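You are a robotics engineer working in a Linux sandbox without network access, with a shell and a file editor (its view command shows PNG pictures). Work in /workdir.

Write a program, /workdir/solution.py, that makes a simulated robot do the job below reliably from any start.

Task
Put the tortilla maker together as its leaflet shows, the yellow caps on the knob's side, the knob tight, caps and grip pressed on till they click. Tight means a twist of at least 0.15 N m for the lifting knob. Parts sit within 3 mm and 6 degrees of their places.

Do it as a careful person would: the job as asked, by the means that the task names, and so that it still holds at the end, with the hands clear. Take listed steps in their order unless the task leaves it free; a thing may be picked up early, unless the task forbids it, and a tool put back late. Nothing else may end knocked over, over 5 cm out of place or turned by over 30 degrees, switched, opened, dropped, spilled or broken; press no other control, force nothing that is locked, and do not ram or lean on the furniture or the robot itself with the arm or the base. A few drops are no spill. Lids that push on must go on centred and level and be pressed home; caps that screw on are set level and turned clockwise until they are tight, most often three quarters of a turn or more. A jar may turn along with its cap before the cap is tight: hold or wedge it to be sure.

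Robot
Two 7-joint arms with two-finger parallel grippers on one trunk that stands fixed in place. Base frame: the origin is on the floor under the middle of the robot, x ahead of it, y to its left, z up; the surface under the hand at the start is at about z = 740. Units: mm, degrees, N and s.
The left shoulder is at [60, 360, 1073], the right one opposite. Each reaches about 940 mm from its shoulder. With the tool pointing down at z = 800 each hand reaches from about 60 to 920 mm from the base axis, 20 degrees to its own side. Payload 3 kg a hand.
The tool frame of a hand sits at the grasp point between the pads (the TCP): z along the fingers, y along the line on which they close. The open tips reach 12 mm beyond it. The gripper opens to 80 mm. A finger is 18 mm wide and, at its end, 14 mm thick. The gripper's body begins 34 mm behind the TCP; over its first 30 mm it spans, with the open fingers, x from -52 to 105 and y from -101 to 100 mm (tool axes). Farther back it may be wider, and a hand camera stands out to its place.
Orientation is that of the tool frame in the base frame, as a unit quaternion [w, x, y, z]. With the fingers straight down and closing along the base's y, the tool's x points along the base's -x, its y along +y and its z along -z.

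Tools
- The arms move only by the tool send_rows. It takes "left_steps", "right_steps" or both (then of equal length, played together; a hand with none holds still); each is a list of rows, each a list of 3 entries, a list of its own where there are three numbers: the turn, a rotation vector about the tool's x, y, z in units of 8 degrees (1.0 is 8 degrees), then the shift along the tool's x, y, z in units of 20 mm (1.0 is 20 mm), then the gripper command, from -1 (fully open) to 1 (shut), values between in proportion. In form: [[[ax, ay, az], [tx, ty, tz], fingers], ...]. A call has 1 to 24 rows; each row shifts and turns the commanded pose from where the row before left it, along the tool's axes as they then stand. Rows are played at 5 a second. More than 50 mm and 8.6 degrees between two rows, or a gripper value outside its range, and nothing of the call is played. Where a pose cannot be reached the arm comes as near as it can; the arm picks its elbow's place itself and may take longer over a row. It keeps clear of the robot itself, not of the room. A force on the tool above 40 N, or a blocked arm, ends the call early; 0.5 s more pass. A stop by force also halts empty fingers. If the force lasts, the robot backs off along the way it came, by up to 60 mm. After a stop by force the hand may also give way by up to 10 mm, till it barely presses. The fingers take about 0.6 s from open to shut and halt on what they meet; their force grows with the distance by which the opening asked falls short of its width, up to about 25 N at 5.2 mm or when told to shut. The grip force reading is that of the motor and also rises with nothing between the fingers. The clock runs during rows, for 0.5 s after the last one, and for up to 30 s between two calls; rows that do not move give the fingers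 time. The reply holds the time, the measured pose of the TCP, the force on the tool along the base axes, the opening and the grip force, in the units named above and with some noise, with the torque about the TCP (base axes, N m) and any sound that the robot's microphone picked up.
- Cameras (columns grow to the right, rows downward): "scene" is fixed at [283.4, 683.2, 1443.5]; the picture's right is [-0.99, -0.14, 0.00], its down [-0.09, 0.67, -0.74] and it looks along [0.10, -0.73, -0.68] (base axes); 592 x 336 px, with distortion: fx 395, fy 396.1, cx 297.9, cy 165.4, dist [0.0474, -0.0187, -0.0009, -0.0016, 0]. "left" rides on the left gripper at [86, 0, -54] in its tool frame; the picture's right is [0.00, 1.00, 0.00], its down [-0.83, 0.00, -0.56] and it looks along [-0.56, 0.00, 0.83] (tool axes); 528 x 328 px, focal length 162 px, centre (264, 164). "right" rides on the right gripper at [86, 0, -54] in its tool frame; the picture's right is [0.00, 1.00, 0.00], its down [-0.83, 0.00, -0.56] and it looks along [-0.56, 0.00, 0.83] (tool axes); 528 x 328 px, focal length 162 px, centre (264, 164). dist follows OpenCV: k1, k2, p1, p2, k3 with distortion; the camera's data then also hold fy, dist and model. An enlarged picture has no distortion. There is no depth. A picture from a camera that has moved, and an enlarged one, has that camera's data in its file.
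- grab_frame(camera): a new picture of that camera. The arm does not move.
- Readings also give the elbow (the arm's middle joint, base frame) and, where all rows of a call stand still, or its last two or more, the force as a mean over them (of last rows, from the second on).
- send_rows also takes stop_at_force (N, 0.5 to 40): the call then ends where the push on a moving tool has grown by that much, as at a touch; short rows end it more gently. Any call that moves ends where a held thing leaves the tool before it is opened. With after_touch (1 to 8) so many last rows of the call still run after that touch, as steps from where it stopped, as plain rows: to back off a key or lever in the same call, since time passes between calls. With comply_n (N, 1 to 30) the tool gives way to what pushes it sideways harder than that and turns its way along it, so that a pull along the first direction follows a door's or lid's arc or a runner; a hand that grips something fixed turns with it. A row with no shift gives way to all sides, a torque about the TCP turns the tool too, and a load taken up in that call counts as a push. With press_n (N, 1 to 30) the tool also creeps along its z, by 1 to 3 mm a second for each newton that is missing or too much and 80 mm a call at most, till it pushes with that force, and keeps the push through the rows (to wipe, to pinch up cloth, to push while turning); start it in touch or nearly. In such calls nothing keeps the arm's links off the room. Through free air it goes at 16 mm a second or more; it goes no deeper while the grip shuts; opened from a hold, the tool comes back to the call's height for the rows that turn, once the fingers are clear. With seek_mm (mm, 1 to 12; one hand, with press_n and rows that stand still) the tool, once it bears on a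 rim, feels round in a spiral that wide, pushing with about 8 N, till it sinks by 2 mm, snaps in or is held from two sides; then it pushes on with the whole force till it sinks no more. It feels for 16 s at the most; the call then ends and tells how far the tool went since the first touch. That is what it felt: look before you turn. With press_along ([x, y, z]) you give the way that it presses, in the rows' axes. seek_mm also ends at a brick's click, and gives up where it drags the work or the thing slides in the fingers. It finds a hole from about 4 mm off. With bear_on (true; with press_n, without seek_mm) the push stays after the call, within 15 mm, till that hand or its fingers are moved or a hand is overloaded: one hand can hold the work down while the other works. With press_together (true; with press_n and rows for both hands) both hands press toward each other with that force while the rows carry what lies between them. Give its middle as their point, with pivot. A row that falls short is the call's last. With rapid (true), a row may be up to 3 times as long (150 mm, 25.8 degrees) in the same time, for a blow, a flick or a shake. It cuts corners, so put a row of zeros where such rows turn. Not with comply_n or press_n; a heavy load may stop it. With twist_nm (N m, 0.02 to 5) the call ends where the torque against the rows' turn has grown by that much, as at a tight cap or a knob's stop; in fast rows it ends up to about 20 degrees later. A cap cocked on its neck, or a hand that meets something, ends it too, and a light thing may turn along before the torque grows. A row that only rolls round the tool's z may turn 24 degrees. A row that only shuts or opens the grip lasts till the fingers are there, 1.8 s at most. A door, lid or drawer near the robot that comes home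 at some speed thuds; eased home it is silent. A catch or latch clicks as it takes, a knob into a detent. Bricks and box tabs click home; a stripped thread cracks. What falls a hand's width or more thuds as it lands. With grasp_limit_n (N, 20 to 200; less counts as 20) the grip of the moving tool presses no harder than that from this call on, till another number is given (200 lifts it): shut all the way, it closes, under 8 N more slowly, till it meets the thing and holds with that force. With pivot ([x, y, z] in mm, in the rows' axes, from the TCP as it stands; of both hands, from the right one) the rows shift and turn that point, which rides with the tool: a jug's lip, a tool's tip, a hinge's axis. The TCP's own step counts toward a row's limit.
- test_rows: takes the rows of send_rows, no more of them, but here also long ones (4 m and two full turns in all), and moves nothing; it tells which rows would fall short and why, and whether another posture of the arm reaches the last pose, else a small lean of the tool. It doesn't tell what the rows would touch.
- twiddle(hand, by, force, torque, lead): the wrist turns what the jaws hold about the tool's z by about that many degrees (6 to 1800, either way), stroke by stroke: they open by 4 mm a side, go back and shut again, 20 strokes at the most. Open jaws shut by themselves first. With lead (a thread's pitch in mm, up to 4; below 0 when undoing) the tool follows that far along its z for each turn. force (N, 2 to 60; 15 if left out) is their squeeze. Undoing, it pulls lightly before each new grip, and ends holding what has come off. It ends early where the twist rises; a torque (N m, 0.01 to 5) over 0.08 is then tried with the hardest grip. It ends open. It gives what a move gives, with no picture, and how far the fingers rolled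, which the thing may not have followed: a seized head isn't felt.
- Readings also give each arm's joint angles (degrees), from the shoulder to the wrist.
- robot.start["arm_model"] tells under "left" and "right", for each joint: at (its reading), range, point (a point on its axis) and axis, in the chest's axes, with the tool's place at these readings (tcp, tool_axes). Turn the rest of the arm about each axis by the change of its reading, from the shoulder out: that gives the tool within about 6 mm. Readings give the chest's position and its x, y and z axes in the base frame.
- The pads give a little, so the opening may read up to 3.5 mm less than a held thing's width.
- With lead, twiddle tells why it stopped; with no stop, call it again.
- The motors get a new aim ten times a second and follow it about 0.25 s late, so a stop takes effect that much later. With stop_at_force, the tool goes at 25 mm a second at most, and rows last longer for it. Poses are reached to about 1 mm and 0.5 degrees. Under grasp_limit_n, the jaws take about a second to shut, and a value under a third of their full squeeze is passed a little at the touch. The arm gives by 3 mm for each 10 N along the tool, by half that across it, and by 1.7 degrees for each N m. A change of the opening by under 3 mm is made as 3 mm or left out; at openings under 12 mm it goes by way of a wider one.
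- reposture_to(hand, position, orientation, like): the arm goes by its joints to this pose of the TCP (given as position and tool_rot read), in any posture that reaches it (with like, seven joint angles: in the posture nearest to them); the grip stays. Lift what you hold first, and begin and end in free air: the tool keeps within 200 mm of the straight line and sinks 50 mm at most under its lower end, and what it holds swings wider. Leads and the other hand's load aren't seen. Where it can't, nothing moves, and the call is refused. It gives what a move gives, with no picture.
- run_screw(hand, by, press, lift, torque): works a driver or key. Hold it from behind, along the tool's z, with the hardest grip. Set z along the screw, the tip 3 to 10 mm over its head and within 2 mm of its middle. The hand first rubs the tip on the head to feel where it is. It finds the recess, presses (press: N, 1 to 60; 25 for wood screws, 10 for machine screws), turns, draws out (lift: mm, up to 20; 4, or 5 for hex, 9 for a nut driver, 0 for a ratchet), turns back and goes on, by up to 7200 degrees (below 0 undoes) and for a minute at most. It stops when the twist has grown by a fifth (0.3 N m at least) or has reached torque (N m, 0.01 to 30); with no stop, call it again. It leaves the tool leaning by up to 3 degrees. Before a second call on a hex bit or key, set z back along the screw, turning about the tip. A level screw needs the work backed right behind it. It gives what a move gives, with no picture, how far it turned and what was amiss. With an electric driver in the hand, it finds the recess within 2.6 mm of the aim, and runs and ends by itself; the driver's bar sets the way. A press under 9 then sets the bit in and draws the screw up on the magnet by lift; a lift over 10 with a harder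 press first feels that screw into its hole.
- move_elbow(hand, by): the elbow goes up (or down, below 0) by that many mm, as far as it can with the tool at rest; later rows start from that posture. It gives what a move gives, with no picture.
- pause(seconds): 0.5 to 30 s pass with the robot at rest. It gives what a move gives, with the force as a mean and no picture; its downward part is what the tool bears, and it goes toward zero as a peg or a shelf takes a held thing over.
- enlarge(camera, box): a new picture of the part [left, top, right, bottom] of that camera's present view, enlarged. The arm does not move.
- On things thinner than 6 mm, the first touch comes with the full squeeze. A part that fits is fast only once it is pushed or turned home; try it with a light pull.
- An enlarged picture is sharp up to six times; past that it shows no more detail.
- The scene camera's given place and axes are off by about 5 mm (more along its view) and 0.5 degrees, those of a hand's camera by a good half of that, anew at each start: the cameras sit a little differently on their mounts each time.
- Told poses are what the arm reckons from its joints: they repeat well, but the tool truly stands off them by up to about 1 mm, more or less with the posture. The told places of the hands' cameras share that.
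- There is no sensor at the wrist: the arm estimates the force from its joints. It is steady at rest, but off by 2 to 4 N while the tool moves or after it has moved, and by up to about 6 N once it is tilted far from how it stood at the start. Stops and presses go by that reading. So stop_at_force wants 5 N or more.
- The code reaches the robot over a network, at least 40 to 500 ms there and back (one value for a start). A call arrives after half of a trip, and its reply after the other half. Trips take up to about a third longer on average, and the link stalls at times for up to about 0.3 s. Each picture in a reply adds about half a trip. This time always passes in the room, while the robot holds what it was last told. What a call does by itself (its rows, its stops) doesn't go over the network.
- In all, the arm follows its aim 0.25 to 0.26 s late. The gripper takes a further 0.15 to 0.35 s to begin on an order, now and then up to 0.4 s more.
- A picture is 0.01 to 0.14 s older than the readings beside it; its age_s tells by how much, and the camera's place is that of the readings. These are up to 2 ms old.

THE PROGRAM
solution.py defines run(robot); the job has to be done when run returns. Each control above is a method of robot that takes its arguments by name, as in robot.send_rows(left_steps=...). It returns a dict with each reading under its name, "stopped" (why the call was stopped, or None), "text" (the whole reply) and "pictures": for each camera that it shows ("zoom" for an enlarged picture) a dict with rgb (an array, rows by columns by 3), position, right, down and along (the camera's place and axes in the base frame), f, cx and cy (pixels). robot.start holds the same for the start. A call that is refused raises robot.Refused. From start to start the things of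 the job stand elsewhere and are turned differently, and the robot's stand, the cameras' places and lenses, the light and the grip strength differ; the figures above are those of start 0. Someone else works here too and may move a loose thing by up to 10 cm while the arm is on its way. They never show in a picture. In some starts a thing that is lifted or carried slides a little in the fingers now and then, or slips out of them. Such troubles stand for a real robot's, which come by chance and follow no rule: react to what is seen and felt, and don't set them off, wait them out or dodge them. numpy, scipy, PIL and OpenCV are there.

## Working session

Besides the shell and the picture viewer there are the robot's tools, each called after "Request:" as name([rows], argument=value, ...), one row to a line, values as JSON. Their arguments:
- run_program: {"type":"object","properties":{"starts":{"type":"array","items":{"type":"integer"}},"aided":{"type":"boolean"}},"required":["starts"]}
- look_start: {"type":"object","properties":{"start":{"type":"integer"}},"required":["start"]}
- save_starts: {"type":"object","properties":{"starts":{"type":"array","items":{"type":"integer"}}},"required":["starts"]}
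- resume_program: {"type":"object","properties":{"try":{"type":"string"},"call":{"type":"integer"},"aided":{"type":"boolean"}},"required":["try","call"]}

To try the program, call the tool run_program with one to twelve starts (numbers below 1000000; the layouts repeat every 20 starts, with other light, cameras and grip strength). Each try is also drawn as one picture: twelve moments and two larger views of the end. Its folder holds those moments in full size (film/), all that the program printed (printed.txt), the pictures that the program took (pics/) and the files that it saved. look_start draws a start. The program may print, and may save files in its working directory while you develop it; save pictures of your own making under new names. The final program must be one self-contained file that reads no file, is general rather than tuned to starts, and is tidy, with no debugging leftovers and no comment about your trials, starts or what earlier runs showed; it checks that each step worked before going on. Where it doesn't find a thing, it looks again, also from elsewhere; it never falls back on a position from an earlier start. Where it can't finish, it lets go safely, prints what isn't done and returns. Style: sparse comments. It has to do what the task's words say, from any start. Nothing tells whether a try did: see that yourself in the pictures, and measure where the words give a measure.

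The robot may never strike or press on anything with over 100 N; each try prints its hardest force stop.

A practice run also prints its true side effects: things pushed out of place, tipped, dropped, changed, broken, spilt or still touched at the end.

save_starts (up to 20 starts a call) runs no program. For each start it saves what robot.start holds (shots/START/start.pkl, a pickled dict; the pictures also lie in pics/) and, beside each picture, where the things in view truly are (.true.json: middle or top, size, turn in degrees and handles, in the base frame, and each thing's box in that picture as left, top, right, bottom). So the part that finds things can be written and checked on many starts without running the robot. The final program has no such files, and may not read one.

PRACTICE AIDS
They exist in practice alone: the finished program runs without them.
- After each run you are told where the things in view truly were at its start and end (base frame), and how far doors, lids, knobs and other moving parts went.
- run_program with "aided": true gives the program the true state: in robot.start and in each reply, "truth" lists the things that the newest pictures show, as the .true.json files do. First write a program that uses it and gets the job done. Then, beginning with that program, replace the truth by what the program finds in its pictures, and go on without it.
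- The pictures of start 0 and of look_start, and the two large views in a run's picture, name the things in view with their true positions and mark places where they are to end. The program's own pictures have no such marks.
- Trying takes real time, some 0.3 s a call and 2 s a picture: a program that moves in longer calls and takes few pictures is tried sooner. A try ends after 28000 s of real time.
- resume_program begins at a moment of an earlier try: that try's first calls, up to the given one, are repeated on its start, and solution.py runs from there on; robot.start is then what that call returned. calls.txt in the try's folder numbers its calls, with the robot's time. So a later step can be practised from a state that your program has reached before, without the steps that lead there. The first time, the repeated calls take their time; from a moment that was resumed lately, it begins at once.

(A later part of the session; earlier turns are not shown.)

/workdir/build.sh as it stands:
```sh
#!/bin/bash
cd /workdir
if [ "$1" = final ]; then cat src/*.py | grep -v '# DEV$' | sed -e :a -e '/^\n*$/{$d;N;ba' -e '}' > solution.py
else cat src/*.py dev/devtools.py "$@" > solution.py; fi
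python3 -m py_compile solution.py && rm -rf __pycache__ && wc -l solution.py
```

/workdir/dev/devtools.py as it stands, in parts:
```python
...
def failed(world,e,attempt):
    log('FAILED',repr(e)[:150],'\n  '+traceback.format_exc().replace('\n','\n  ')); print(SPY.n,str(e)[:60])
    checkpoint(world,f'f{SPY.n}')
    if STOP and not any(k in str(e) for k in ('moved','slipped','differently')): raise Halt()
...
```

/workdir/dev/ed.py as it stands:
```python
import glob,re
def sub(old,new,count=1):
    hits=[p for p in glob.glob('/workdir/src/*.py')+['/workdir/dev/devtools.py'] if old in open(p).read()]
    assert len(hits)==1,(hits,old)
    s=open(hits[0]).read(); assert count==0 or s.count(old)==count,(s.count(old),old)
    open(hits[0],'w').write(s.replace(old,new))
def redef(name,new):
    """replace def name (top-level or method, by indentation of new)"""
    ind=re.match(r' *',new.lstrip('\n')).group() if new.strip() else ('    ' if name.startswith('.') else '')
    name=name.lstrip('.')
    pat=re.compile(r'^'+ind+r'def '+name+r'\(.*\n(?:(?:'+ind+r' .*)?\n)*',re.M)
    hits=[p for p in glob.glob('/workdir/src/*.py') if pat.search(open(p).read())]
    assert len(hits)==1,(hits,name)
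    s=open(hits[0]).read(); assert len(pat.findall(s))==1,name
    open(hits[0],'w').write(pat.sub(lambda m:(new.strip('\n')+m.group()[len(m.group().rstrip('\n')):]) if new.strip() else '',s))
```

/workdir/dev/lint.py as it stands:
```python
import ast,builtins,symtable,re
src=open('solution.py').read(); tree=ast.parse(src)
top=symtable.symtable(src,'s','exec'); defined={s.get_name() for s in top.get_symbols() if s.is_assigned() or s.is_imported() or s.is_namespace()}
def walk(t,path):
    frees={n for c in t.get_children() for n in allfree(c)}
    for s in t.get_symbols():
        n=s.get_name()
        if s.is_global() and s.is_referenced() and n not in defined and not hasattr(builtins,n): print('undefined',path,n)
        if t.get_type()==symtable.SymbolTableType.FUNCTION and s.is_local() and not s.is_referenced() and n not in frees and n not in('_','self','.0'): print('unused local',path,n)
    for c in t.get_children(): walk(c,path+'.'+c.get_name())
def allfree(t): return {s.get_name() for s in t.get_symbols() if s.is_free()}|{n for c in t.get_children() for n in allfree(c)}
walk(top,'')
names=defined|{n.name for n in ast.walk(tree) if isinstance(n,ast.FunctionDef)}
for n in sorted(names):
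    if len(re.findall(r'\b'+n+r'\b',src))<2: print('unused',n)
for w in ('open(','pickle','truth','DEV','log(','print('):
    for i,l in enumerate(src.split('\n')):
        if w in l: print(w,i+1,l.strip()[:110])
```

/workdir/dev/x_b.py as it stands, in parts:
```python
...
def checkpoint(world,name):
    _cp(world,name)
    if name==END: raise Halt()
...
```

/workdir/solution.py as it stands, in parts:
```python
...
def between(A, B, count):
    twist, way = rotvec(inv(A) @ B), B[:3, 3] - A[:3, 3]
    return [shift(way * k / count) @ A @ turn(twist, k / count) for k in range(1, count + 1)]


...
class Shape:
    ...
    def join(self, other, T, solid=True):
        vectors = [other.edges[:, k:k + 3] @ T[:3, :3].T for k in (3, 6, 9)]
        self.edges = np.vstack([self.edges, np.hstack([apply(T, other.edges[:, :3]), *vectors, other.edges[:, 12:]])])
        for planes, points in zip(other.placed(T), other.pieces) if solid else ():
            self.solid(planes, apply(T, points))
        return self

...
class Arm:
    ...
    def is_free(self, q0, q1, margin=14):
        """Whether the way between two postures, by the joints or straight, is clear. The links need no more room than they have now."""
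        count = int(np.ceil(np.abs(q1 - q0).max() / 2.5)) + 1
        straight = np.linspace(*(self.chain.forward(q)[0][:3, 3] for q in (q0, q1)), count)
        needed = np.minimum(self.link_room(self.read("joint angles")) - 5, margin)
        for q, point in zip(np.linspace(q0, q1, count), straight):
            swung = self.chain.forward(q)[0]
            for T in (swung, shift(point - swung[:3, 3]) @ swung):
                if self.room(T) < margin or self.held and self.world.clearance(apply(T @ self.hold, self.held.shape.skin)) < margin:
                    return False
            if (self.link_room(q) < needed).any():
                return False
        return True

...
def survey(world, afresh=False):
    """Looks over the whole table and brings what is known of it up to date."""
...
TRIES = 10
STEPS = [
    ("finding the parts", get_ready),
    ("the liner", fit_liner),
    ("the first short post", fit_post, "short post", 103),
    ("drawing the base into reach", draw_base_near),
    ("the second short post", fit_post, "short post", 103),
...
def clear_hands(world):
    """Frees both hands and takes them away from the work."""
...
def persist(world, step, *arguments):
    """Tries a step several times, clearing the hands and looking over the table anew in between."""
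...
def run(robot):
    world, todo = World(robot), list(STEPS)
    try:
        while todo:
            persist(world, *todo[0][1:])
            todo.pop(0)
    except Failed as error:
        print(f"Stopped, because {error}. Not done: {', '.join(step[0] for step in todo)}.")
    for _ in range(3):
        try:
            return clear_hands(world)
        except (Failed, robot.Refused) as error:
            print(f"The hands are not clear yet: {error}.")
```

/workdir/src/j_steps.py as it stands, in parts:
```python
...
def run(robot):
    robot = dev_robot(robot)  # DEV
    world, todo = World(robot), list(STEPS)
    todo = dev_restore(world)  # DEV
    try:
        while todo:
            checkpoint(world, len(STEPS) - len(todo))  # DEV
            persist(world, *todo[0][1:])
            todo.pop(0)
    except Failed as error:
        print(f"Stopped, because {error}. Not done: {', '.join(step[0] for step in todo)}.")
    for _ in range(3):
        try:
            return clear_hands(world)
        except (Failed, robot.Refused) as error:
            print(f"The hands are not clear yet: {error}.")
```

Request:
run_program(starts=[200,201,202,203,204,205,206,207,208,209])

```text
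start 200: the program ran to its end; ended at 1615 s after 1042 calls; force stops 0; side effects: none; picture: runs/046_start200/film.png
truly, at the start (base frame, mm): tortilla maker base middle [455.0, -65.0, 752.0], turned -90.0 degrees; press liner middle [485.0, -307.0, 751.0], turned 86.0 degrees; short press post middle [302.0, 307.0, 773.0], turned 173.0 degrees; short press post middle [275.0, -84.0, 773.0], turned 129.0 degrees; tall press post middle [257.0, 96.0, 785.0], turned -10.0 degrees; tall press post middle [672.0, 70.0, 785.0], turned -20.0 degrees; pressing plate middle [496.0, 143.0, 762.0], turned -90.0 degrees; press lever middle [542.0, 279.0, 751.0], turned -100.0 degrees; hinge pin middle [283.0, -242.0, 755.0], turned -4.0 degrees; hinge pin middle [323.0, -245.0, 755.0], turned -4.0 degrees; lifting knob middle [332.0, -429.0, 754.0], turned 81.0 degrees; pin cap middle [274.0, -332.0, 755.0], turned -5.0 degrees; pin cap middle [314.0, -335.0, 755.0], turned -5.0 degrees; lever grip middle [361.0, -287.0, 759.0], turned -5.0 degrees; pin rest middle [322.0, -284.0, 747.0], turned -95.0 degrees; tortilla maker leaflet middle [804.0, -41.0, 873.0], turned -91.0 degrees
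truly, at the end (base frame, mm): tortilla maker base middle [455.0, -66.0, 752.0], turned -90.0 degrees; press liner middle [456.0, -79.0, 771.0], turned -90.0 degrees; short press post middle [558.0, -91.0, 781.0], turned 90.0 degrees; short press post middle [558.0, -39.0, 781.0], turned -90.0 degrees; tall press post middle [352.0, -92.0, 793.0], turned -90.0 degrees; tall press post middle [352.0, -40.0, 793.0], turned 90.0 degrees; pressing plate middle [470.0, -67.0, 786.0], turned -90.0 degrees; press lever middle [471.0, -66.0, 820.0], turned -90.0 degrees; hinge pin middle [558.0, -63.0, 796.0], turned 0.0 degrees; hinge pin middle [352.0, -64.0, 820.0], turned 0.0 degrees; lifting knob middle [405.0, -122.0, 798.0], turned 168.0 degrees; pin cap middle [558.0, -111.0, 796.0], turned 0.0 degrees; pin cap middle [353.0, -112.0, 820.0], turned 0.0 degrees; lever grip middle [610.0, -65.0, 820.0], turned 91.0 degrees

start 201: the program ran to its end; ended at 1234 s after 943 calls; force stops 0; side effects: none; picture: runs/046_start201/film.png
truly, at the start (base frame, mm): tortilla maker base middle [703.0, -72.0, 752.0], turned -97.0 degrees; press liner middle [878.0, -352.0, 751.0], turned -105.0 degrees; short press post middle [523.0, -80.0, 773.0], turned 35.0 degrees; short press post middle [472.0, 45.0, 773.0], turned 105.0 degrees; tall press post middle [619.0, 296.0, 785.0], turned 85.0 degrees; tall press post middle [703.0, 347.0, 785.0], turned -140.0 degrees; pressing plate middle [712.0, 155.0, 762.0], turned -91.0 degrees; press lever middle [797.0, 272.0, 751.0], turned -90.0 degrees; hinge pin middle [555.0, -251.0, 755.0], turned -31.0 degrees; hinge pin middle [589.0, -273.0, 755.0], turned -31.0 degrees; lifting knob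 middle [546.0, -482.0, 754.0], turned -113.0 degrees; pin cap middle [506.0, -328.0, 755.0], turned -32.0 degrees; pin cap middle [540.0, -349.0, 755.0], turned -32.0 degrees; lever grip middle [603.0, -327.0, 759.0], turned -32.0 degrees; pin rest middle [570.0, -306.0, 747.0], turned -122.0 degrees; post holder middle [530.0, 147.0, 750.0], turned -90.0 degrees
truly, at the end (base frame, mm): tortilla maker base middle [634.0, -77.0, 752.0], turned -98.0 degrees; press liner middle [632.0, -91.0, 771.0], turned -98.0 degrees; short press post middle [732.0, -117.0, 781.0], turned -98.0 degrees; short press post middle [739.0, -65.0, 781.0], turned 82.0 degrees; tall press post middle [528.0, -88.0, 793.0], turned -98.0 degrees; tall press post middle [535.0, -37.0, 793.0], turned 82.0 degrees; pressing plate middle [649.0, -79.0, 786.0], turned -98.0 degrees; press lever middle [649.0, -80.0, 820.0], turned -98.0 degrees; hinge pin middle [736.0, -88.0, 796.0], turned 172.0 degrees; hinge pin middle [532.0, -60.0, 820.0], turned 172.0 degrees; lifting knob middle [576.0, -124.0, 798.0], turned -2.0 degrees; pin cap middle [525.0, -108.0, 820.0], turned -8.0 degrees; pin cap middle [729.0, -136.0, 796.0], turned -8.0 degrees; lever grip middle [787.0, -100.0, 820.0], turned 82.0 degrees

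start 202: the program ran to its end; ended at 1226 s after 915 calls; force stops 0; side effects: none; picture: runs/046_start202/film.png
truly, at the start (base frame, mm): tortilla maker base middle [665.0, -51.0, 752.0], turned -90.0 degrees; press liner middle [768.0, -261.0, 751.0], turned -85.0 degrees; short press post middle [483.0, 287.0, 773.0], turned 69.0 degrees; short press post middle [447.0, 193.0, 773.0], turned 173.0 degrees; tall press post middle [850.0, 9.0, 785.0], turned -162.0 degrees; tall press post middle [481.0, -119.0, 785.0], turned -23.0 degrees; pressing plate middle [736.0, 155.0, 762.0], turned -97.0 degrees; press lever middle [712.0, 310.0, 751.0], turned -93.0 degrees; hinge pin middle [518.0, -257.0, 755.0], turned -2.0 degrees; hinge pin middle [558.0, -259.0, 755.0], turned -2.0 degrees; lifting knob middle [529.0, -454.0, 754.0], turned 6.0 degrees; pin cap middle [513.0, -347.0, 755.0], turned -3.0 degrees; pin cap middle [553.0, -349.0, 755.0], turned -3.0 degrees; lever grip middle [598.0, -299.0, 759.0], turned -2.0 degrees; post holder middle [530.0, 147.0, 750.0], turned -90.0 degrees; pin rest middle [558.0, -297.0, 747.0], turned -93.0 degrees
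truly, at the end (base frame, mm): tortilla maker base middle [634.0, -57.0, 752.0], turned -86.0 degrees; press liner middle [636.0, -71.0, 771.0], turned -86.0 degrees; short press post middle [735.0, -24.0, 781.0], turned -86.0 degrees; short press post middle [739.0, -76.0, 781.0], turned 94.0 degrees; tall press post middle [533.0, -89.0, 793.0], turned 94.0 degrees; tall press post middle [530.0, -37.0, 793.0], turned 94.0 degrees; pressing plate middle [650.0, -56.0, 786.0], turned -86.0 degrees; press lever middle [649.0, -55.0, 820.0], turned -86.0 degrees; hinge pin middle [531.0, -61.0, 820.0], turned 4.0 degrees; hinge pin middle [737.0, -46.0, 796.0], turned -176.0 degrees; lifting knob middle [587.0, -115.0, 798.0], turned 94.0 degrees; pin cap middle [534.0, -109.0, 820.0], turned 4.0 degrees; pin cap middle [740.0, -95.0, 796.0], turned 4.0 degrees; lever grip middle [788.0, -45.0, 820.0], turned 94.0 degrees

start 203: the program ran to its end; ended at 1539 s after 1192 calls; force stops 0; side effects: none; picture: runs/046_start203/film.png
truly, at the start (base frame, mm): tortilla maker base middle [429.0, -115.0, 752.0], turned -95.0 degrees; press liner middle [553.0, -341.0, 751.0], turned 90.0 degrees; short press post middle [324.0, 47.0, 777.0], turned 178.0 degrees; short press post middle [289.0, 115.0, 773.0], turned 21.0 degrees; tall press post middle [270.0, 198.0, 785.0], turned 125.0 degrees; tall press post middle [485.0, 291.0, 785.0], turned 91.0 degrees; pressing plate middle [503.0, 116.0, 762.0], turned -89.0 degrees; press lever middle [514.0, 230.0, 751.0], turned -90.0 degrees; hinge pin middle [337.0, -296.0, 755.0], turned 1.0 degrees; hinge pin middle [377.0, -296.0, 755.0], turned 1.0 degrees; lifting knob middle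 [273.0, -441.0, 754.0], turned 70.0 degrees; pin cap middle [336.0, -387.0, 755.0], turned 0.0 degrees; pin cap middle [376.0, -386.0, 755.0], turned 0.0 degrees; lever grip middle [418.0, -334.0, 759.0], turned 0.0 degrees; tortilla maker leaflet middle [763.0, -129.0, 873.0], turned -96.0 degrees; pin rest middle [379.0, -334.0, 747.0], turned -90.0 degrees
truly, at the end (base frame, mm): tortilla maker base middle [424.0, -118.0, 752.0], turned -95.0 degrees; press liner middle [423.0, -132.0, 771.0], turned -95.0 degrees; short press post middle [524.0, -153.0, 781.0], turned -95.0 degrees; short press post middle [529.0, -101.0, 781.0], turned 85.0 degrees; tall press post middle [320.0, -135.0, 793.0], turned 85.0 degrees; tall press post middle [324.0, -83.0, 793.0], turned -95.0 degrees; pressing plate middle [440.0, -119.0, 786.0], turned -96.0 degrees; press lever middle [440.0, -119.0, 820.0], turned -95.0 degrees; hinge pin middle [322.0, -105.0, 820.0], turned -5.0 degrees; hinge pin middle [527.0, -124.0, 796.0], turned -6.0 degrees; lifting knob middle [369.0, -167.0, 798.0], turned -74.0 degrees; pin cap middle [318.0, -154.0, 820.0], turned 175.0 degrees; pin cap middle [522.0, -172.0, 796.0], turned -6.0 degrees; lever grip middle [579.0, -131.0, 820.0], turned 85.0 degrees; red tape gun middle [455.0, 467.0, 769.0], turned 5.0 degrees

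start 204: the program ran to its end; ended at 1000 s after 901 calls; force stops 0; side effects: none; picture: runs/046_start204/film.png
truly, at the start (base frame, mm): tortilla maker base middle [537.0, -55.0, 752.0], turned -91.0 degrees; press liner middle [606.0, -281.0, 751.0], turned 0.0 degrees; short press post middle [377.0, -66.0, 773.0], turned 67.0 degrees; short press post middle [341.0, 308.0, 773.0], turned 114.0 degrees; tall press post middle [364.0, -18.0, 785.0], turned 12.0 degrees; tall press post middle [609.0, 403.0, 785.0], turned -69.0 degrees; pressing plate middle [540.0, 142.0, 762.0], turned -94.0 degrees; press lever middle [614.0, 280.0, 751.0], turned -82.0 degrees; hinge pin middle [382.0, -294.0, 755.0], turned -13.0 degrees; hinge pin middle [421.0, -304.0, 755.0], turned -13.0 degrees; lifting knob middle [614.0, -420.0, 754.0], turned 85.0 degrees; pin cap middle [359.0, -382.0, 755.0], turned -14.0 degrees; pin cap middle [398.0, -392.0, 755.0], turned -14.0 degrees; lever grip middle [452.0, -351.0, 759.0], turned -14.0 degrees; pin rest middle [413.0, -342.0, 747.0], turned -104.0 degrees; tortilla maker leaflet middle [837.0, -36.0, 873.0], turned -90.0 degrees
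truly, at the end (base frame, mm): tortilla maker base middle [537.0, -55.0, 752.0], turned -91.0 degrees; press liner middle [537.0, -69.0, 771.0], turned -91.0 degrees; short press post middle [641.0, -31.0, 781.0], turned 89.0 degrees; short press post middle [640.0, -83.0, 781.0], turned 89.0 degrees; tall press post middle [434.0, -79.0, 793.0], turned 89.0 degrees; tall press post middle [435.0, -27.0, 793.0], turned 89.0 degrees; pressing plate middle [553.0, -56.0, 786.0], turned -91.0 degrees; press lever middle [553.0, -55.0, 820.0], turned -91.0 degrees; hinge pin middle [640.0, -54.0, 796.0], turned -180.0 degrees; hinge pin middle [434.0, -50.0, 820.0], turned -1.0 degrees; lifting knob middle [486.0, -109.0, 798.0], turned 172.0 degrees; pin cap middle [433.0, -99.0, 820.0], turned -1.0 degrees; pin cap middle [640.0, -103.0, 797.0], turned -2.0 degrees; lever grip middle [693.0, -58.0, 820.0], turned 89.0 degrees

start 205: the program ran to its end; ended at 1342 s after 991 calls; force stops 0; side effects: none; picture: runs/046_start205/film.png
truly, at the start (base frame, mm): tortilla maker base middle [727.0, -55.0, 752.0], turned 90.0 degrees; press liner middle [755.0, -258.0, 751.0], turned 153.0 degrees; short press post middle [602.0, 132.0, 755.0], turned -98.0 degrees; short press post middle [484.0, -81.0, 773.0], turned -72.0 degrees; tall press post middle [537.0, -81.0, 785.0], turned -28.0 degrees; tall press post middle [621.0, 284.0, 785.0], turned 9.0 degrees; pressing plate middle [744.0, 137.0, 762.0], turned -87.0 degrees; press lever middle [796.0, 298.0, 751.0], turned -83.0 degrees; hinge pin middle [492.0, -253.0, 755.0], turned 12.0 degrees; hinge pin middle [531.0, -245.0, 755.0], turned 12.0 degrees; lifting knob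 middle [668.0, -405.0, 754.0], turned 125.0 degrees; pin cap middle [509.0, -342.0, 755.0], turned 12.0 degrees; pin cap middle [548.0, -333.0, 755.0], turned 12.0 degrees; lever grip middle [579.0, -274.0, 759.0], turned 12.0 degrees; post holder middle [523.0, 129.0, 750.0], turned -104.0 degrees; pin rest middle [541.0, -282.0, 747.0], turned -78.0 degrees
truly, at the end (base frame, mm): tortilla maker base middle [659.0, -53.0, 752.0], turned 92.0 degrees; press liner middle [660.0, -39.0, 771.0], turned 92.0 degrees; short press post middle [557.0, -82.0, 781.0], turned -88.0 degrees; short press post middle [556.0, -29.0, 781.0], turned -89.0 degrees; tall press post middle [763.0, -76.0, 793.0], turned -88.0 degrees; tall press post middle [761.0, -24.0, 793.0], turned -88.0 degrees; pressing plate middle [643.0, -53.0, 786.0], turned 91.0 degrees; press lever middle [643.0, -53.0, 820.0], turned 92.0 degrees; hinge pin middle [556.0, -58.0, 797.0], turned 4.0 degrees; hinge pin middle [762.0, -53.0, 820.0], turned -178.0 degrees; lifting knob middle [708.0, 3.0, 798.0], turned 23.0 degrees; pin cap middle [761.0, -4.0, 820.0], turned -178.0 degrees; pin cap middle [555.0, -10.0, 797.0], turned 179.0 degrees; lever grip middle [504.0, -57.0, 820.0], turned 92.0 degrees

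start 206: the program ran to its end; ended at 1660 s after 1368 calls; force stops 0; side effects: none; picture: runs/046_start206/film.png
truly, at the start (base frame, mm): tortilla maker base middle [509.0, -61.0, 752.0], turned 89.0 degrees; press liner middle [643.0, -317.0, 751.0], turned -93.0 degrees; short press post middle [429.0, 328.0, 773.0], turned -139.0 degrees; short press post middle [500.0, 248.0, 755.0], turned 94.0 degrees; tall press post middle [374.0, 133.0, 785.0], turned -174.0 degrees; tall press post middle [630.0, 349.0, 785.0], turned -38.0 degrees; pressing plate middle [622.0, 139.0, 762.0], turned -101.0 degrees; press lever middle [608.0, 280.0, 751.0], turned -86.0 degrees; hinge pin middle [410.0, -298.0, 755.0], turned -3.0 degrees; hinge pin middle [450.0, -300.0, 755.0], turned -3.0 degrees; lifting knob middle [721.0, -453.0, 754.0], turned 81.0 degrees; pin cap middle [404.0, -388.0, 755.0], turned -4.0 degrees; pin cap middle [444.0, -391.0, 755.0], turned -4.0 degrees; lever grip middle [489.0, -341.0, 759.0], turned -3.0 degrees; pin rest middle [450.0, -339.0, 747.0], turned -93.0 degrees; post holder middle [430.0, 147.0, 750.0], turned -90.0 degrees
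truly, at the end (base frame, mm): tortilla maker base middle [509.0, -59.0, 752.0], turned 91.0 degrees; press liner middle [509.0, -46.0, 771.0], turned 91.0 degrees; short press post middle [406.0, -34.0, 781.0], turned 91.0 degrees; short press post middle [407.0, -86.0, 781.0], turned -89.0 degrees; tall press post middle [613.0, -83.0, 793.0], turned 91.0 degrees; tall press post middle [612.0, -31.0, 793.0], turned -89.0 degrees; pressing plate middle [494.0, -59.0, 786.0], turned 91.0 degrees; press lever middle [494.0, -59.0, 820.0], turned 91.0 degrees; hinge pin middle [407.0, -62.0, 796.0], turned -179.0 degrees; hinge pin middle [612.0, -60.0, 820.0], turned 1.0 degrees; lifting knob middle [559.0, -3.0, 798.0], turned 20.0 degrees; pin cap middle [612.0, -11.0, 820.0], turned -179.0 degrees; pin cap middle [406.0, -14.0, 796.0], turned -179.0 degrees; lever grip middle [354.0, -60.0, 820.0], turned -89.0 degrees

start 207: the program ran to its end; ended at 1644 s after 996 calls; force stops 0; side effects: none; picture: runs/046_start207/film.png
truly, at the start (base frame, mm): tortilla maker base middle [654.0, -82.0, 752.0], turned -83.0 degrees; press liner middle [735.0, -284.0, 751.0], turned -90.0 degrees; short press post middle [476.0, -142.0, 773.0], turned 66.0 degrees; short press post middle [617.0, 383.0, 773.0], turned 30.0 degrees; tall press post middle [450.0, 287.0, 785.0], turned 23.0 degrees; tall press post middle [451.0, 72.0, 785.0], turned 145.0 degrees; pressing plate middle [708.0, 144.0, 762.0], turned 177.0 degrees; press lever middle [747.0, 294.0, 751.0], turned -94.0 degrees; hinge pin middle [497.0, -306.0, 755.0], turned 17.0 degrees; hinge pin middle [536.0, -294.0, 755.0], turned 17.0 degrees; lifting knob middle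 [802.0, -403.0, 754.0], turned 39.0 degrees; pin cap middle [523.0, -393.0, 755.0], turned 17.0 degrees; pin cap middle [561.0, -381.0, 755.0], turned 17.0 degrees; lever grip middle [586.0, -319.0, 759.0], turned 17.0 degrees; pin rest middle [549.0, -331.0, 747.0], turned -73.0 degrees; post holder middle [530.0, 147.0, 750.0], turned -90.0 degrees
truly, at the end (base frame, mm): tortilla maker base middle [634.0, -85.0, 752.0], turned -83.0 degrees; press liner middle [637.0, -99.0, 771.0], turned -82.0 degrees; short press post middle [733.0, -45.0, 781.0], turned -82.0 degrees; short press post middle [740.0, -97.0, 781.0], turned -83.0 degrees; tall press post middle [529.0, -72.0, 793.0], turned 97.0 degrees; tall press post middle [536.0, -124.0, 793.0], turned -83.0 degrees; pressing plate middle [650.0, -83.0, 786.0], turned -83.0 degrees; press lever middle [650.0, -83.0, 820.0], turned -83.0 degrees; hinge pin middle [736.0, -68.0, 796.0], turned -173.0 degrees; hinge pin middle [532.0, -95.0, 820.0], turned 7.0 degrees; lifting knob middle [591.0, -145.0, 798.0], turned 20.0 degrees; pin cap middle [538.0, -143.0, 820.0], turned 7.0 degrees; pin cap middle [742.0, -117.0, 796.0], turned 7.0 degrees; lever grip middle [788.0, -66.0, 820.0], turned -83.0 degrees

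start 208: the program ran to its end; ended at 1087 s after 923 calls; force stops 0; side effects: none; picture: runs/046_start208/film.png
truly, at the start (base frame, mm): tortilla maker base middle [746.0, -76.0, 752.0], turned -89.0 degrees; press liner middle [813.0, -342.0, 751.0], turned -90.0 degrees; short press post middle [560.0, -176.0, 773.0], turned 171.0 degrees; short press post middle [822.0, 328.0, 773.0], turned -142.0 degrees; tall press post middle [596.0, 301.0, 785.0], turned -58.0 degrees; tall press post middle [684.0, 141.0, 758.0], turned 3.0 degrees; pressing plate middle [832.0, 118.0, 762.0], turned -87.0 degrees; press lever middle [851.0, 273.0, 751.0], turned -91.0 degrees; hinge pin middle [624.0, -313.0, 755.0], turned 1.0 degrees; hinge pin middle [664.0, -312.0, 755.0], turned 1.0 degrees; lifting knob middle [922.0, -359.0, 754.0], turned 117.0 degrees; pin cap middle [624.0, -403.0, 755.0], turned 1.0 degrees; pin cap middle [664.0, -403.0, 755.0], turned 1.0 degrees; lever grip middle [705.0, -350.0, 759.0], turned 1.0 degrees; post holder middle [612.0, 134.0, 750.0], turned -98.0 degrees; pin rest middle [666.0, -351.0, 747.0], turned -89.0 degrees
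truly, at the end (base frame, mm): tortilla maker base middle [660.0, -77.0, 752.0], turned -90.0 degrees; press liner middle [661.0, -91.0, 771.0], turned -90.0 degrees; short press post middle [763.0, -103.0, 781.0], turned -90.0 degrees; short press post middle [762.0, -51.0, 781.0], turned 90.0 degrees; tall press post middle [557.0, -52.0, 793.0], turned 90.0 degrees; tall press post middle [557.0, -104.0, 793.0], turned -90.0 degrees; pressing plate middle [675.0, -78.0, 786.0], turned -90.0 degrees; press lever middle [676.0, -78.0, 820.0], turned -89.0 degrees; hinge pin middle [557.0, -75.0, 820.0], turned -180.0 degrees; hinge pin middle [762.0, -75.0, 796.0], turned 0.0 degrees; lifting knob middle [610.0, -133.0, 798.0], turned -125.0 degrees; pin cap middle [557.0, -124.0, 820.0], turned -180.0 degrees; pin cap middle [763.0, -123.0, 796.0], turned 0.0 degrees; lever grip middle [815.0, -76.0, 820.0], turned 91.0 degrees

start 209: the program ran to its end; ended at 1117 s after 901 calls; force stops 0; side effects: none; picture: runs/046_start209/film.png
truly, at the start (base frame, mm): tortilla maker base middle [751.0, -105.0, 752.0], turned -90.0 degrees; press liner middle [786.0, -290.0, 751.0], turned -175.0 degrees; short press post middle [534.0, -165.0, 773.0], turned -10.0 degrees; short press post middle [590.0, -132.0, 773.0], turned 142.0 degrees; tall press post middle [528.0, 38.0, 785.0], turned 155.0 degrees; tall press post middle [647.0, 328.0, 785.0], turned -77.0 degrees; pressing plate middle [764.0, 117.0, 762.0], turned -93.0 degrees; press lever middle [751.0, 235.0, 751.0], turned -89.0 degrees; hinge pin middle [539.0, -319.0, 755.0], turned 13.0 degrees; hinge pin middle [578.0, -310.0, 755.0], turned 13.0 degrees; lifting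 knob middle [833.0, -429.0, 754.0], turned 74.0 degrees; pin cap middle [558.0, -407.0, 755.0], turned 12.0 degrees; pin cap middle [597.0, -399.0, 755.0], turned 12.0 degrees; lever grip middle [627.0, -339.0, 759.0], turned 13.0 degrees; pin rest middle [588.0, -347.0, 747.0], turned -78.0 degrees; post holder middle [580.0, 97.0, 750.0], turned -90.0 degrees
truly, at the end (base frame, mm): tortilla maker base middle [636.0, -107.0, 752.0], turned -91.0 degrees; press liner middle [636.0, -121.0, 771.0], turned -90.0 degrees; short press post middle [739.0, -83.0, 781.0], turned 89.0 degrees; short press post middle [738.0, -135.0, 781.0], turned -91.0 degrees; tall press post middle [533.0, -80.0, 793.0], turned -91.0 degrees; tall press post middle [533.0, -132.0, 793.0], turned 89.0 degrees; pressing plate middle [651.0, -108.0, 786.0], turned -91.0 degrees; press lever middle [652.0, -108.0, 820.0], turned -91.0 degrees; hinge pin middle [739.0, -106.0, 796.0], turned -1.0 degrees; hinge pin middle [533.0, -103.0, 820.0], turned -1.0 degrees; lifting knob middle [585.0, -162.0, 798.0], turned -34.0 degrees; pin cap middle [532.0, -152.0, 820.0], turned 179.0 degrees; pin cap middle [738.0, -155.0, 796.0], turned -1.0 degrees; lever grip middle [791.0, -109.0, 820.0], turned 89.0 degrees
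```

```bash
cd /workdir; cmp solution.py dev/final_v1.py && echo same; cat > dev/score.py <<'E'
import sys,numpy as np
G=[[(14,0)],[(26,103),(-26,103)]]; G=[G[0],G[1],G[1]]+[[(26,-103),(-26,-103)]]*2+[[(0,15.5)]]*2+[[(-2.5,103),(-2.5,-103)]]*2+[[(55,-51)]]+[[(46,103),(46,-103)]]*2+[[(0,155)]]
N='liner sp sp tp tp plate lever pin pin knob cap cap grip'.split()
for l in sys.stdin:
    v=list(map(float,l.split())); s,bx,by,yaw=v[:4]; P=np.array(v[4:]).reshape(-1,2)-(bx,by)
    d=P[1]+P[2]-P[3]-P[4]; a=np.radians(np.clip((np.degrees(np.arctan2(d[1],d[0]))-90-yaw+180)%360-180,-.5,.5)+yaw)
    Q=P@np.array([[np.cos(a),-np.sin(a)],[np.sin(a),np.cos(a)]])
    e=[min(np.linalg.norm(q-g) for g in gs) for q,gs in zip(Q,G)]; k=int(np.argmax(e)); print(int(s),'worst',N[k],round(e[k],1))
E
python3 dev/score.py <<'E'
200 455 -66 -90 456 -79 558 -91 558 -39 352 -92 352 -40 470 -67 471 -66 558 -63 352 -64 405 -122 558 -111 353 -112 610 -65
201 634 -77 -98 632 -91 732 -117 739 -65 528 -88 535 -37 649 -79 649 -80 736 -88 532 -60 576 -124 525 -108 729 -136 787 -100
202 634 -57 -86 636 -71 735 -24 739 -76 533 -89 530 -37 650 -56 649 -55 531 -61 737 -46 587 -115 534 -109 740 -95 788 -45
203 424 -118 -95 423 -132 524 -153 529 -101 320 -135 324 -83 440 -119 440 -119 322 -105 527 -124 369 -167 318 -154 522 -172 579 -131
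204 537 -55 -91 537 -69 641 -31 640 -83 434 -79 435 -27 553 -56 553 -55 640 -54 434 -50 486 -109 433 -99 640 -103 693 -58
205 659 -53 92 660 -39 557 -82 556 -29 763 -76 761 -24 643 -53 643 -53 556 -58 762 -53 708 3 761 -4 555 -10 504 -57
206 509 -59 91 509 -46 406 -34 407 -86 613 -83 612 -31 494 -59 494 -59 407 -62 612 -60 559 -3 612 -11 406 -14 354 -60
207 634 -85 -83 637 -99 733 -45 740 -97 529 -72 536 -124 650 -83 650 -83 736 -68 532 -95 591 -145 538 -143 742 -117 788 -66
208 660 -77 -90 661 -91 763 -103 762 -51 557 -52 557 -104 675 -78 676 -78 557 -75 762 -75 610 -133 557 -124 763 -123 815 -76
209 636 -107 -91 636 -121 739 -83 738 -135 533 -80 533 -132 651 -108 652 -108 739 -106 533 -103 585 -162 532 -152 738 -155 791 -109
E
ls runs/046_start206; head -c 600 runs/046_start206/calls.txt; for r in runs/046_*; do echo "$r printed=$(wc -c < $r/printed.txt) left=$(grep -c 'left the tool' $r/calls.txt) snap=$(grep -c snap $r/calls.txt)"; done
```

```text
same
200 worst liner 1.4
201 worst grip 1.6
202 worst grip 2.3
203 worst pin 1.5
204 worst knob 1.1
205 worst liner 1.4
206 worst pin 1.4
207 worst grip 1.3
208 worst pin 1.4
209 worst knob 1.1
calls.txt
film
film.png
pics
printed.txt
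solution.py
1 2.2 s reposture_to
2 2.3 s enlarge
3 2.8 s enlarge
4 3.0 s enlarge
5 4.8 s send_rows
6 4.9 s enlarge
7 5.1 s enlarge
8 7.1 s reposture_to
9 7.3 s enlarge
10 7.8 s enlarge
11 8.0 s enlarge
12 9.5 s send_rows
13 9.7 s enlarge
14 9.8 s enlarge
15 11.5 s reposture_to
16 12.3 s send_rows
17 12.5 s enlarge
18 12.7 s enlarge
19 12.9 s enlarge
20 13.1 s enlarge
21 15.2 s reposture_to
22 16.0 s send_rows
23 16.1 s enlarge
24 16.4 s enlarge
25 16.6 s enlarge
26 16.8 s enlarge
27 19.5 s reposture_to
28 20.3 s send_rows
29 20.4 s enlarge
30 20.6 s enlarge
31 20.8 s enlarge
32 21.0 s enlarge
33 23.6 s reruns/046_start200 printed=0 left=0 snap=0
runs/046_start201 printed=0 left=0 snap=0
runs/046_start202 printed=0 left=0 snap=0
runs/046_start203 printed=0 left=0 snap=0
runs/046_start204 printed=0 left=0 snap=0
runs/046_start205 printed=0 left=0 snap=0
runs/046_start206 printed=0 left=0 snap=0
runs/046_start207 printed=0 left=0 snap=0
runs/046_start208 printed=0 left=0 snap=0
runs/046_start209 printed=0 left=0 snap=0
```

View /workdir/runs/046_start206/film.png

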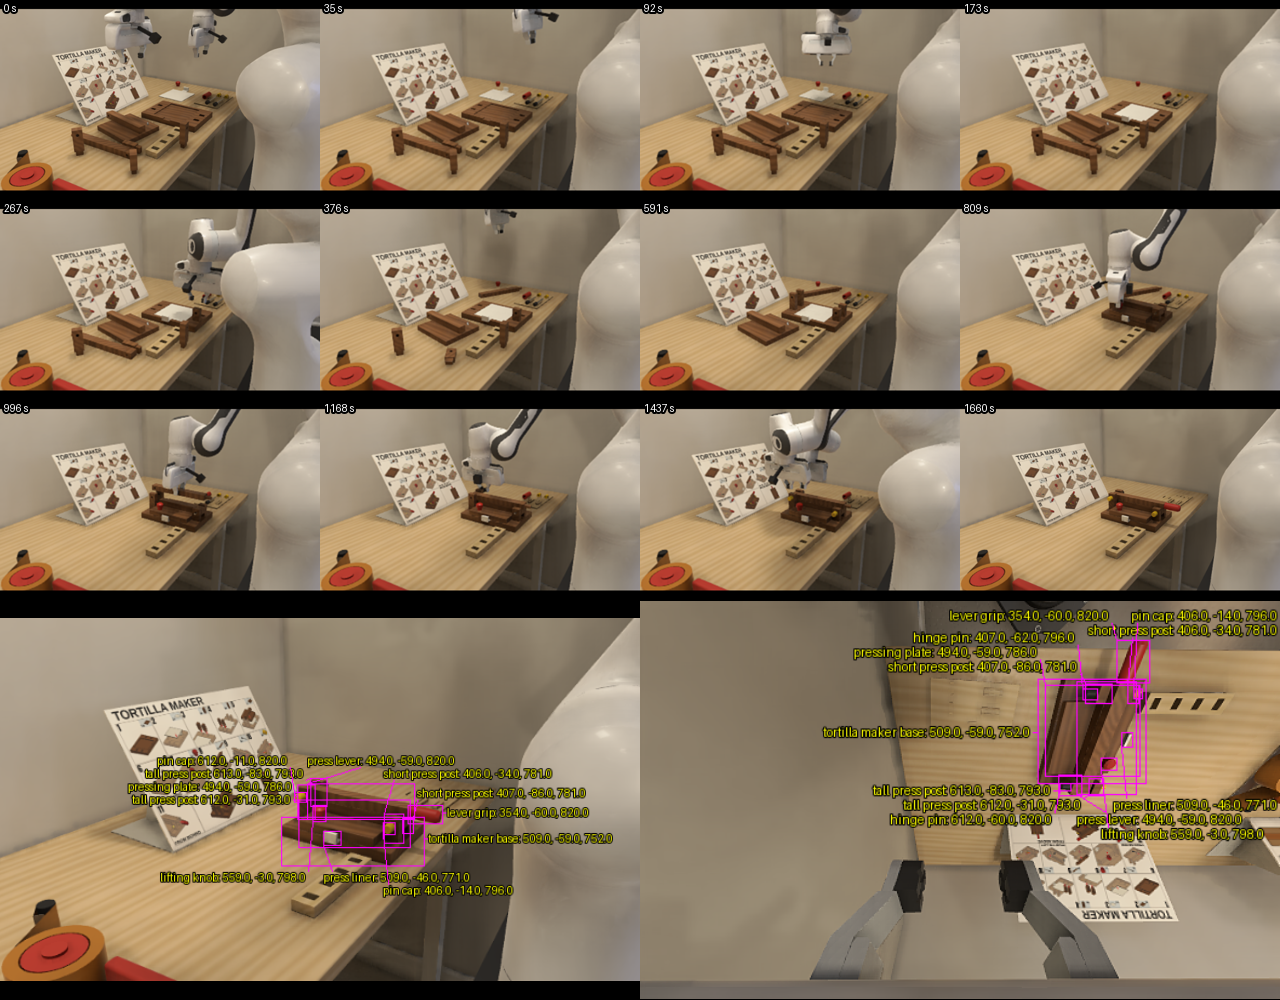

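```bash
cd /workdir && cat > /tmp/e.py <<'E'
from ed import *
redef('persist','''def persist(world, name, step, *arguments):
    """Tries a step several times, clearing the hands and looking over the table anew in between. Returns whether it worked."""
    for attempt in range(TRIES):
        try:
            if attempt:
                clear_hands(world)
            if attempt and step is not get_ready:
                survey(world)
            step(world, *arguments)
            return True
        except (Failed, world.robot.Refused) as error:
            print(f"Setback with {name}: {error}.")
            failed(world, error, attempt)  # DEV
    return False
''')
sub('''    try:
        while todo:
            checkpoint(world, len(STEPS) - len(todo))  # DEV
            persist(world, *todo[0][1:])
            todo.pop(0)
    except Failed as error:
        print(f"Stopped, because {error}. Not done: {', '.join(step[0] for step in todo)}.")
''','''    checkpoint(world, len(STEPS) - len(todo))  # DEV
    while todo and persist(world, *todo[0]):
        todo.pop(0)
        checkpoint(world, len(STEPS) - len(todo))  # DEV
    if todo:
        print(f"Not done: {', '.join(step[0] for step in todo)}.")
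''')
sub('''"""Whether the way between two postures, by the joints or straight, is clear. The links need no more room than they have now."""''','''"""Whether the way between two postures, swung or straight, is clear. The links need no more room than they have now."""''')
E
PYTHONPATH=dev python3 /tmp/e.py; ./build.sh final; python3 dev/lint.py | grep -v "unused local\|^log"; tail -34 solution.py; cp solution.py dev/final_v2.py
```

```text
2253 solution.py
print( 2239 print(f"Setback with {name}: {error}.")
print( 2248 print(f"Not done: {', '.join(step[0] for step in todo)}.")
print( 2253 print(f"The hands are not clear yet: {error}.")
        if not arm.held and arm.room(arm.pose) < 14:
            release(arm, arm.gap if arm.opening == 0 and arm.gap > 3 else arm.opening - SLACK)
    try:
        retire(first)
    finally:
        retire(second)


def persist(world, name, step, *arguments):
    """Tries a step several times, clearing the hands and looking over the table anew in between. Returns whether it worked."""
    for attempt in range(TRIES):
        try:
            if attempt:
                clear_hands(world)
            if attempt and step is not get_ready:
                survey(world)
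            step(world, *arguments)
            return True
        except (Failed, world.robot.Refused) as error:
            print(f"Setback with {name}: {error}.")
    return False


def run(robot):
    world, todo = World(robot), list(STEPS)
    while todo and persist(world, *todo[0]):
        todo.pop(0)
    if todo:
        print(f"Not done: {', '.join(step[0] for step in todo)}.")
    for _ in range(3):
        try:
            return clear_hands(world)
        except (Failed, robot.Refused) as error:
            print(f"The hands are not clear yet: {error}.")
```

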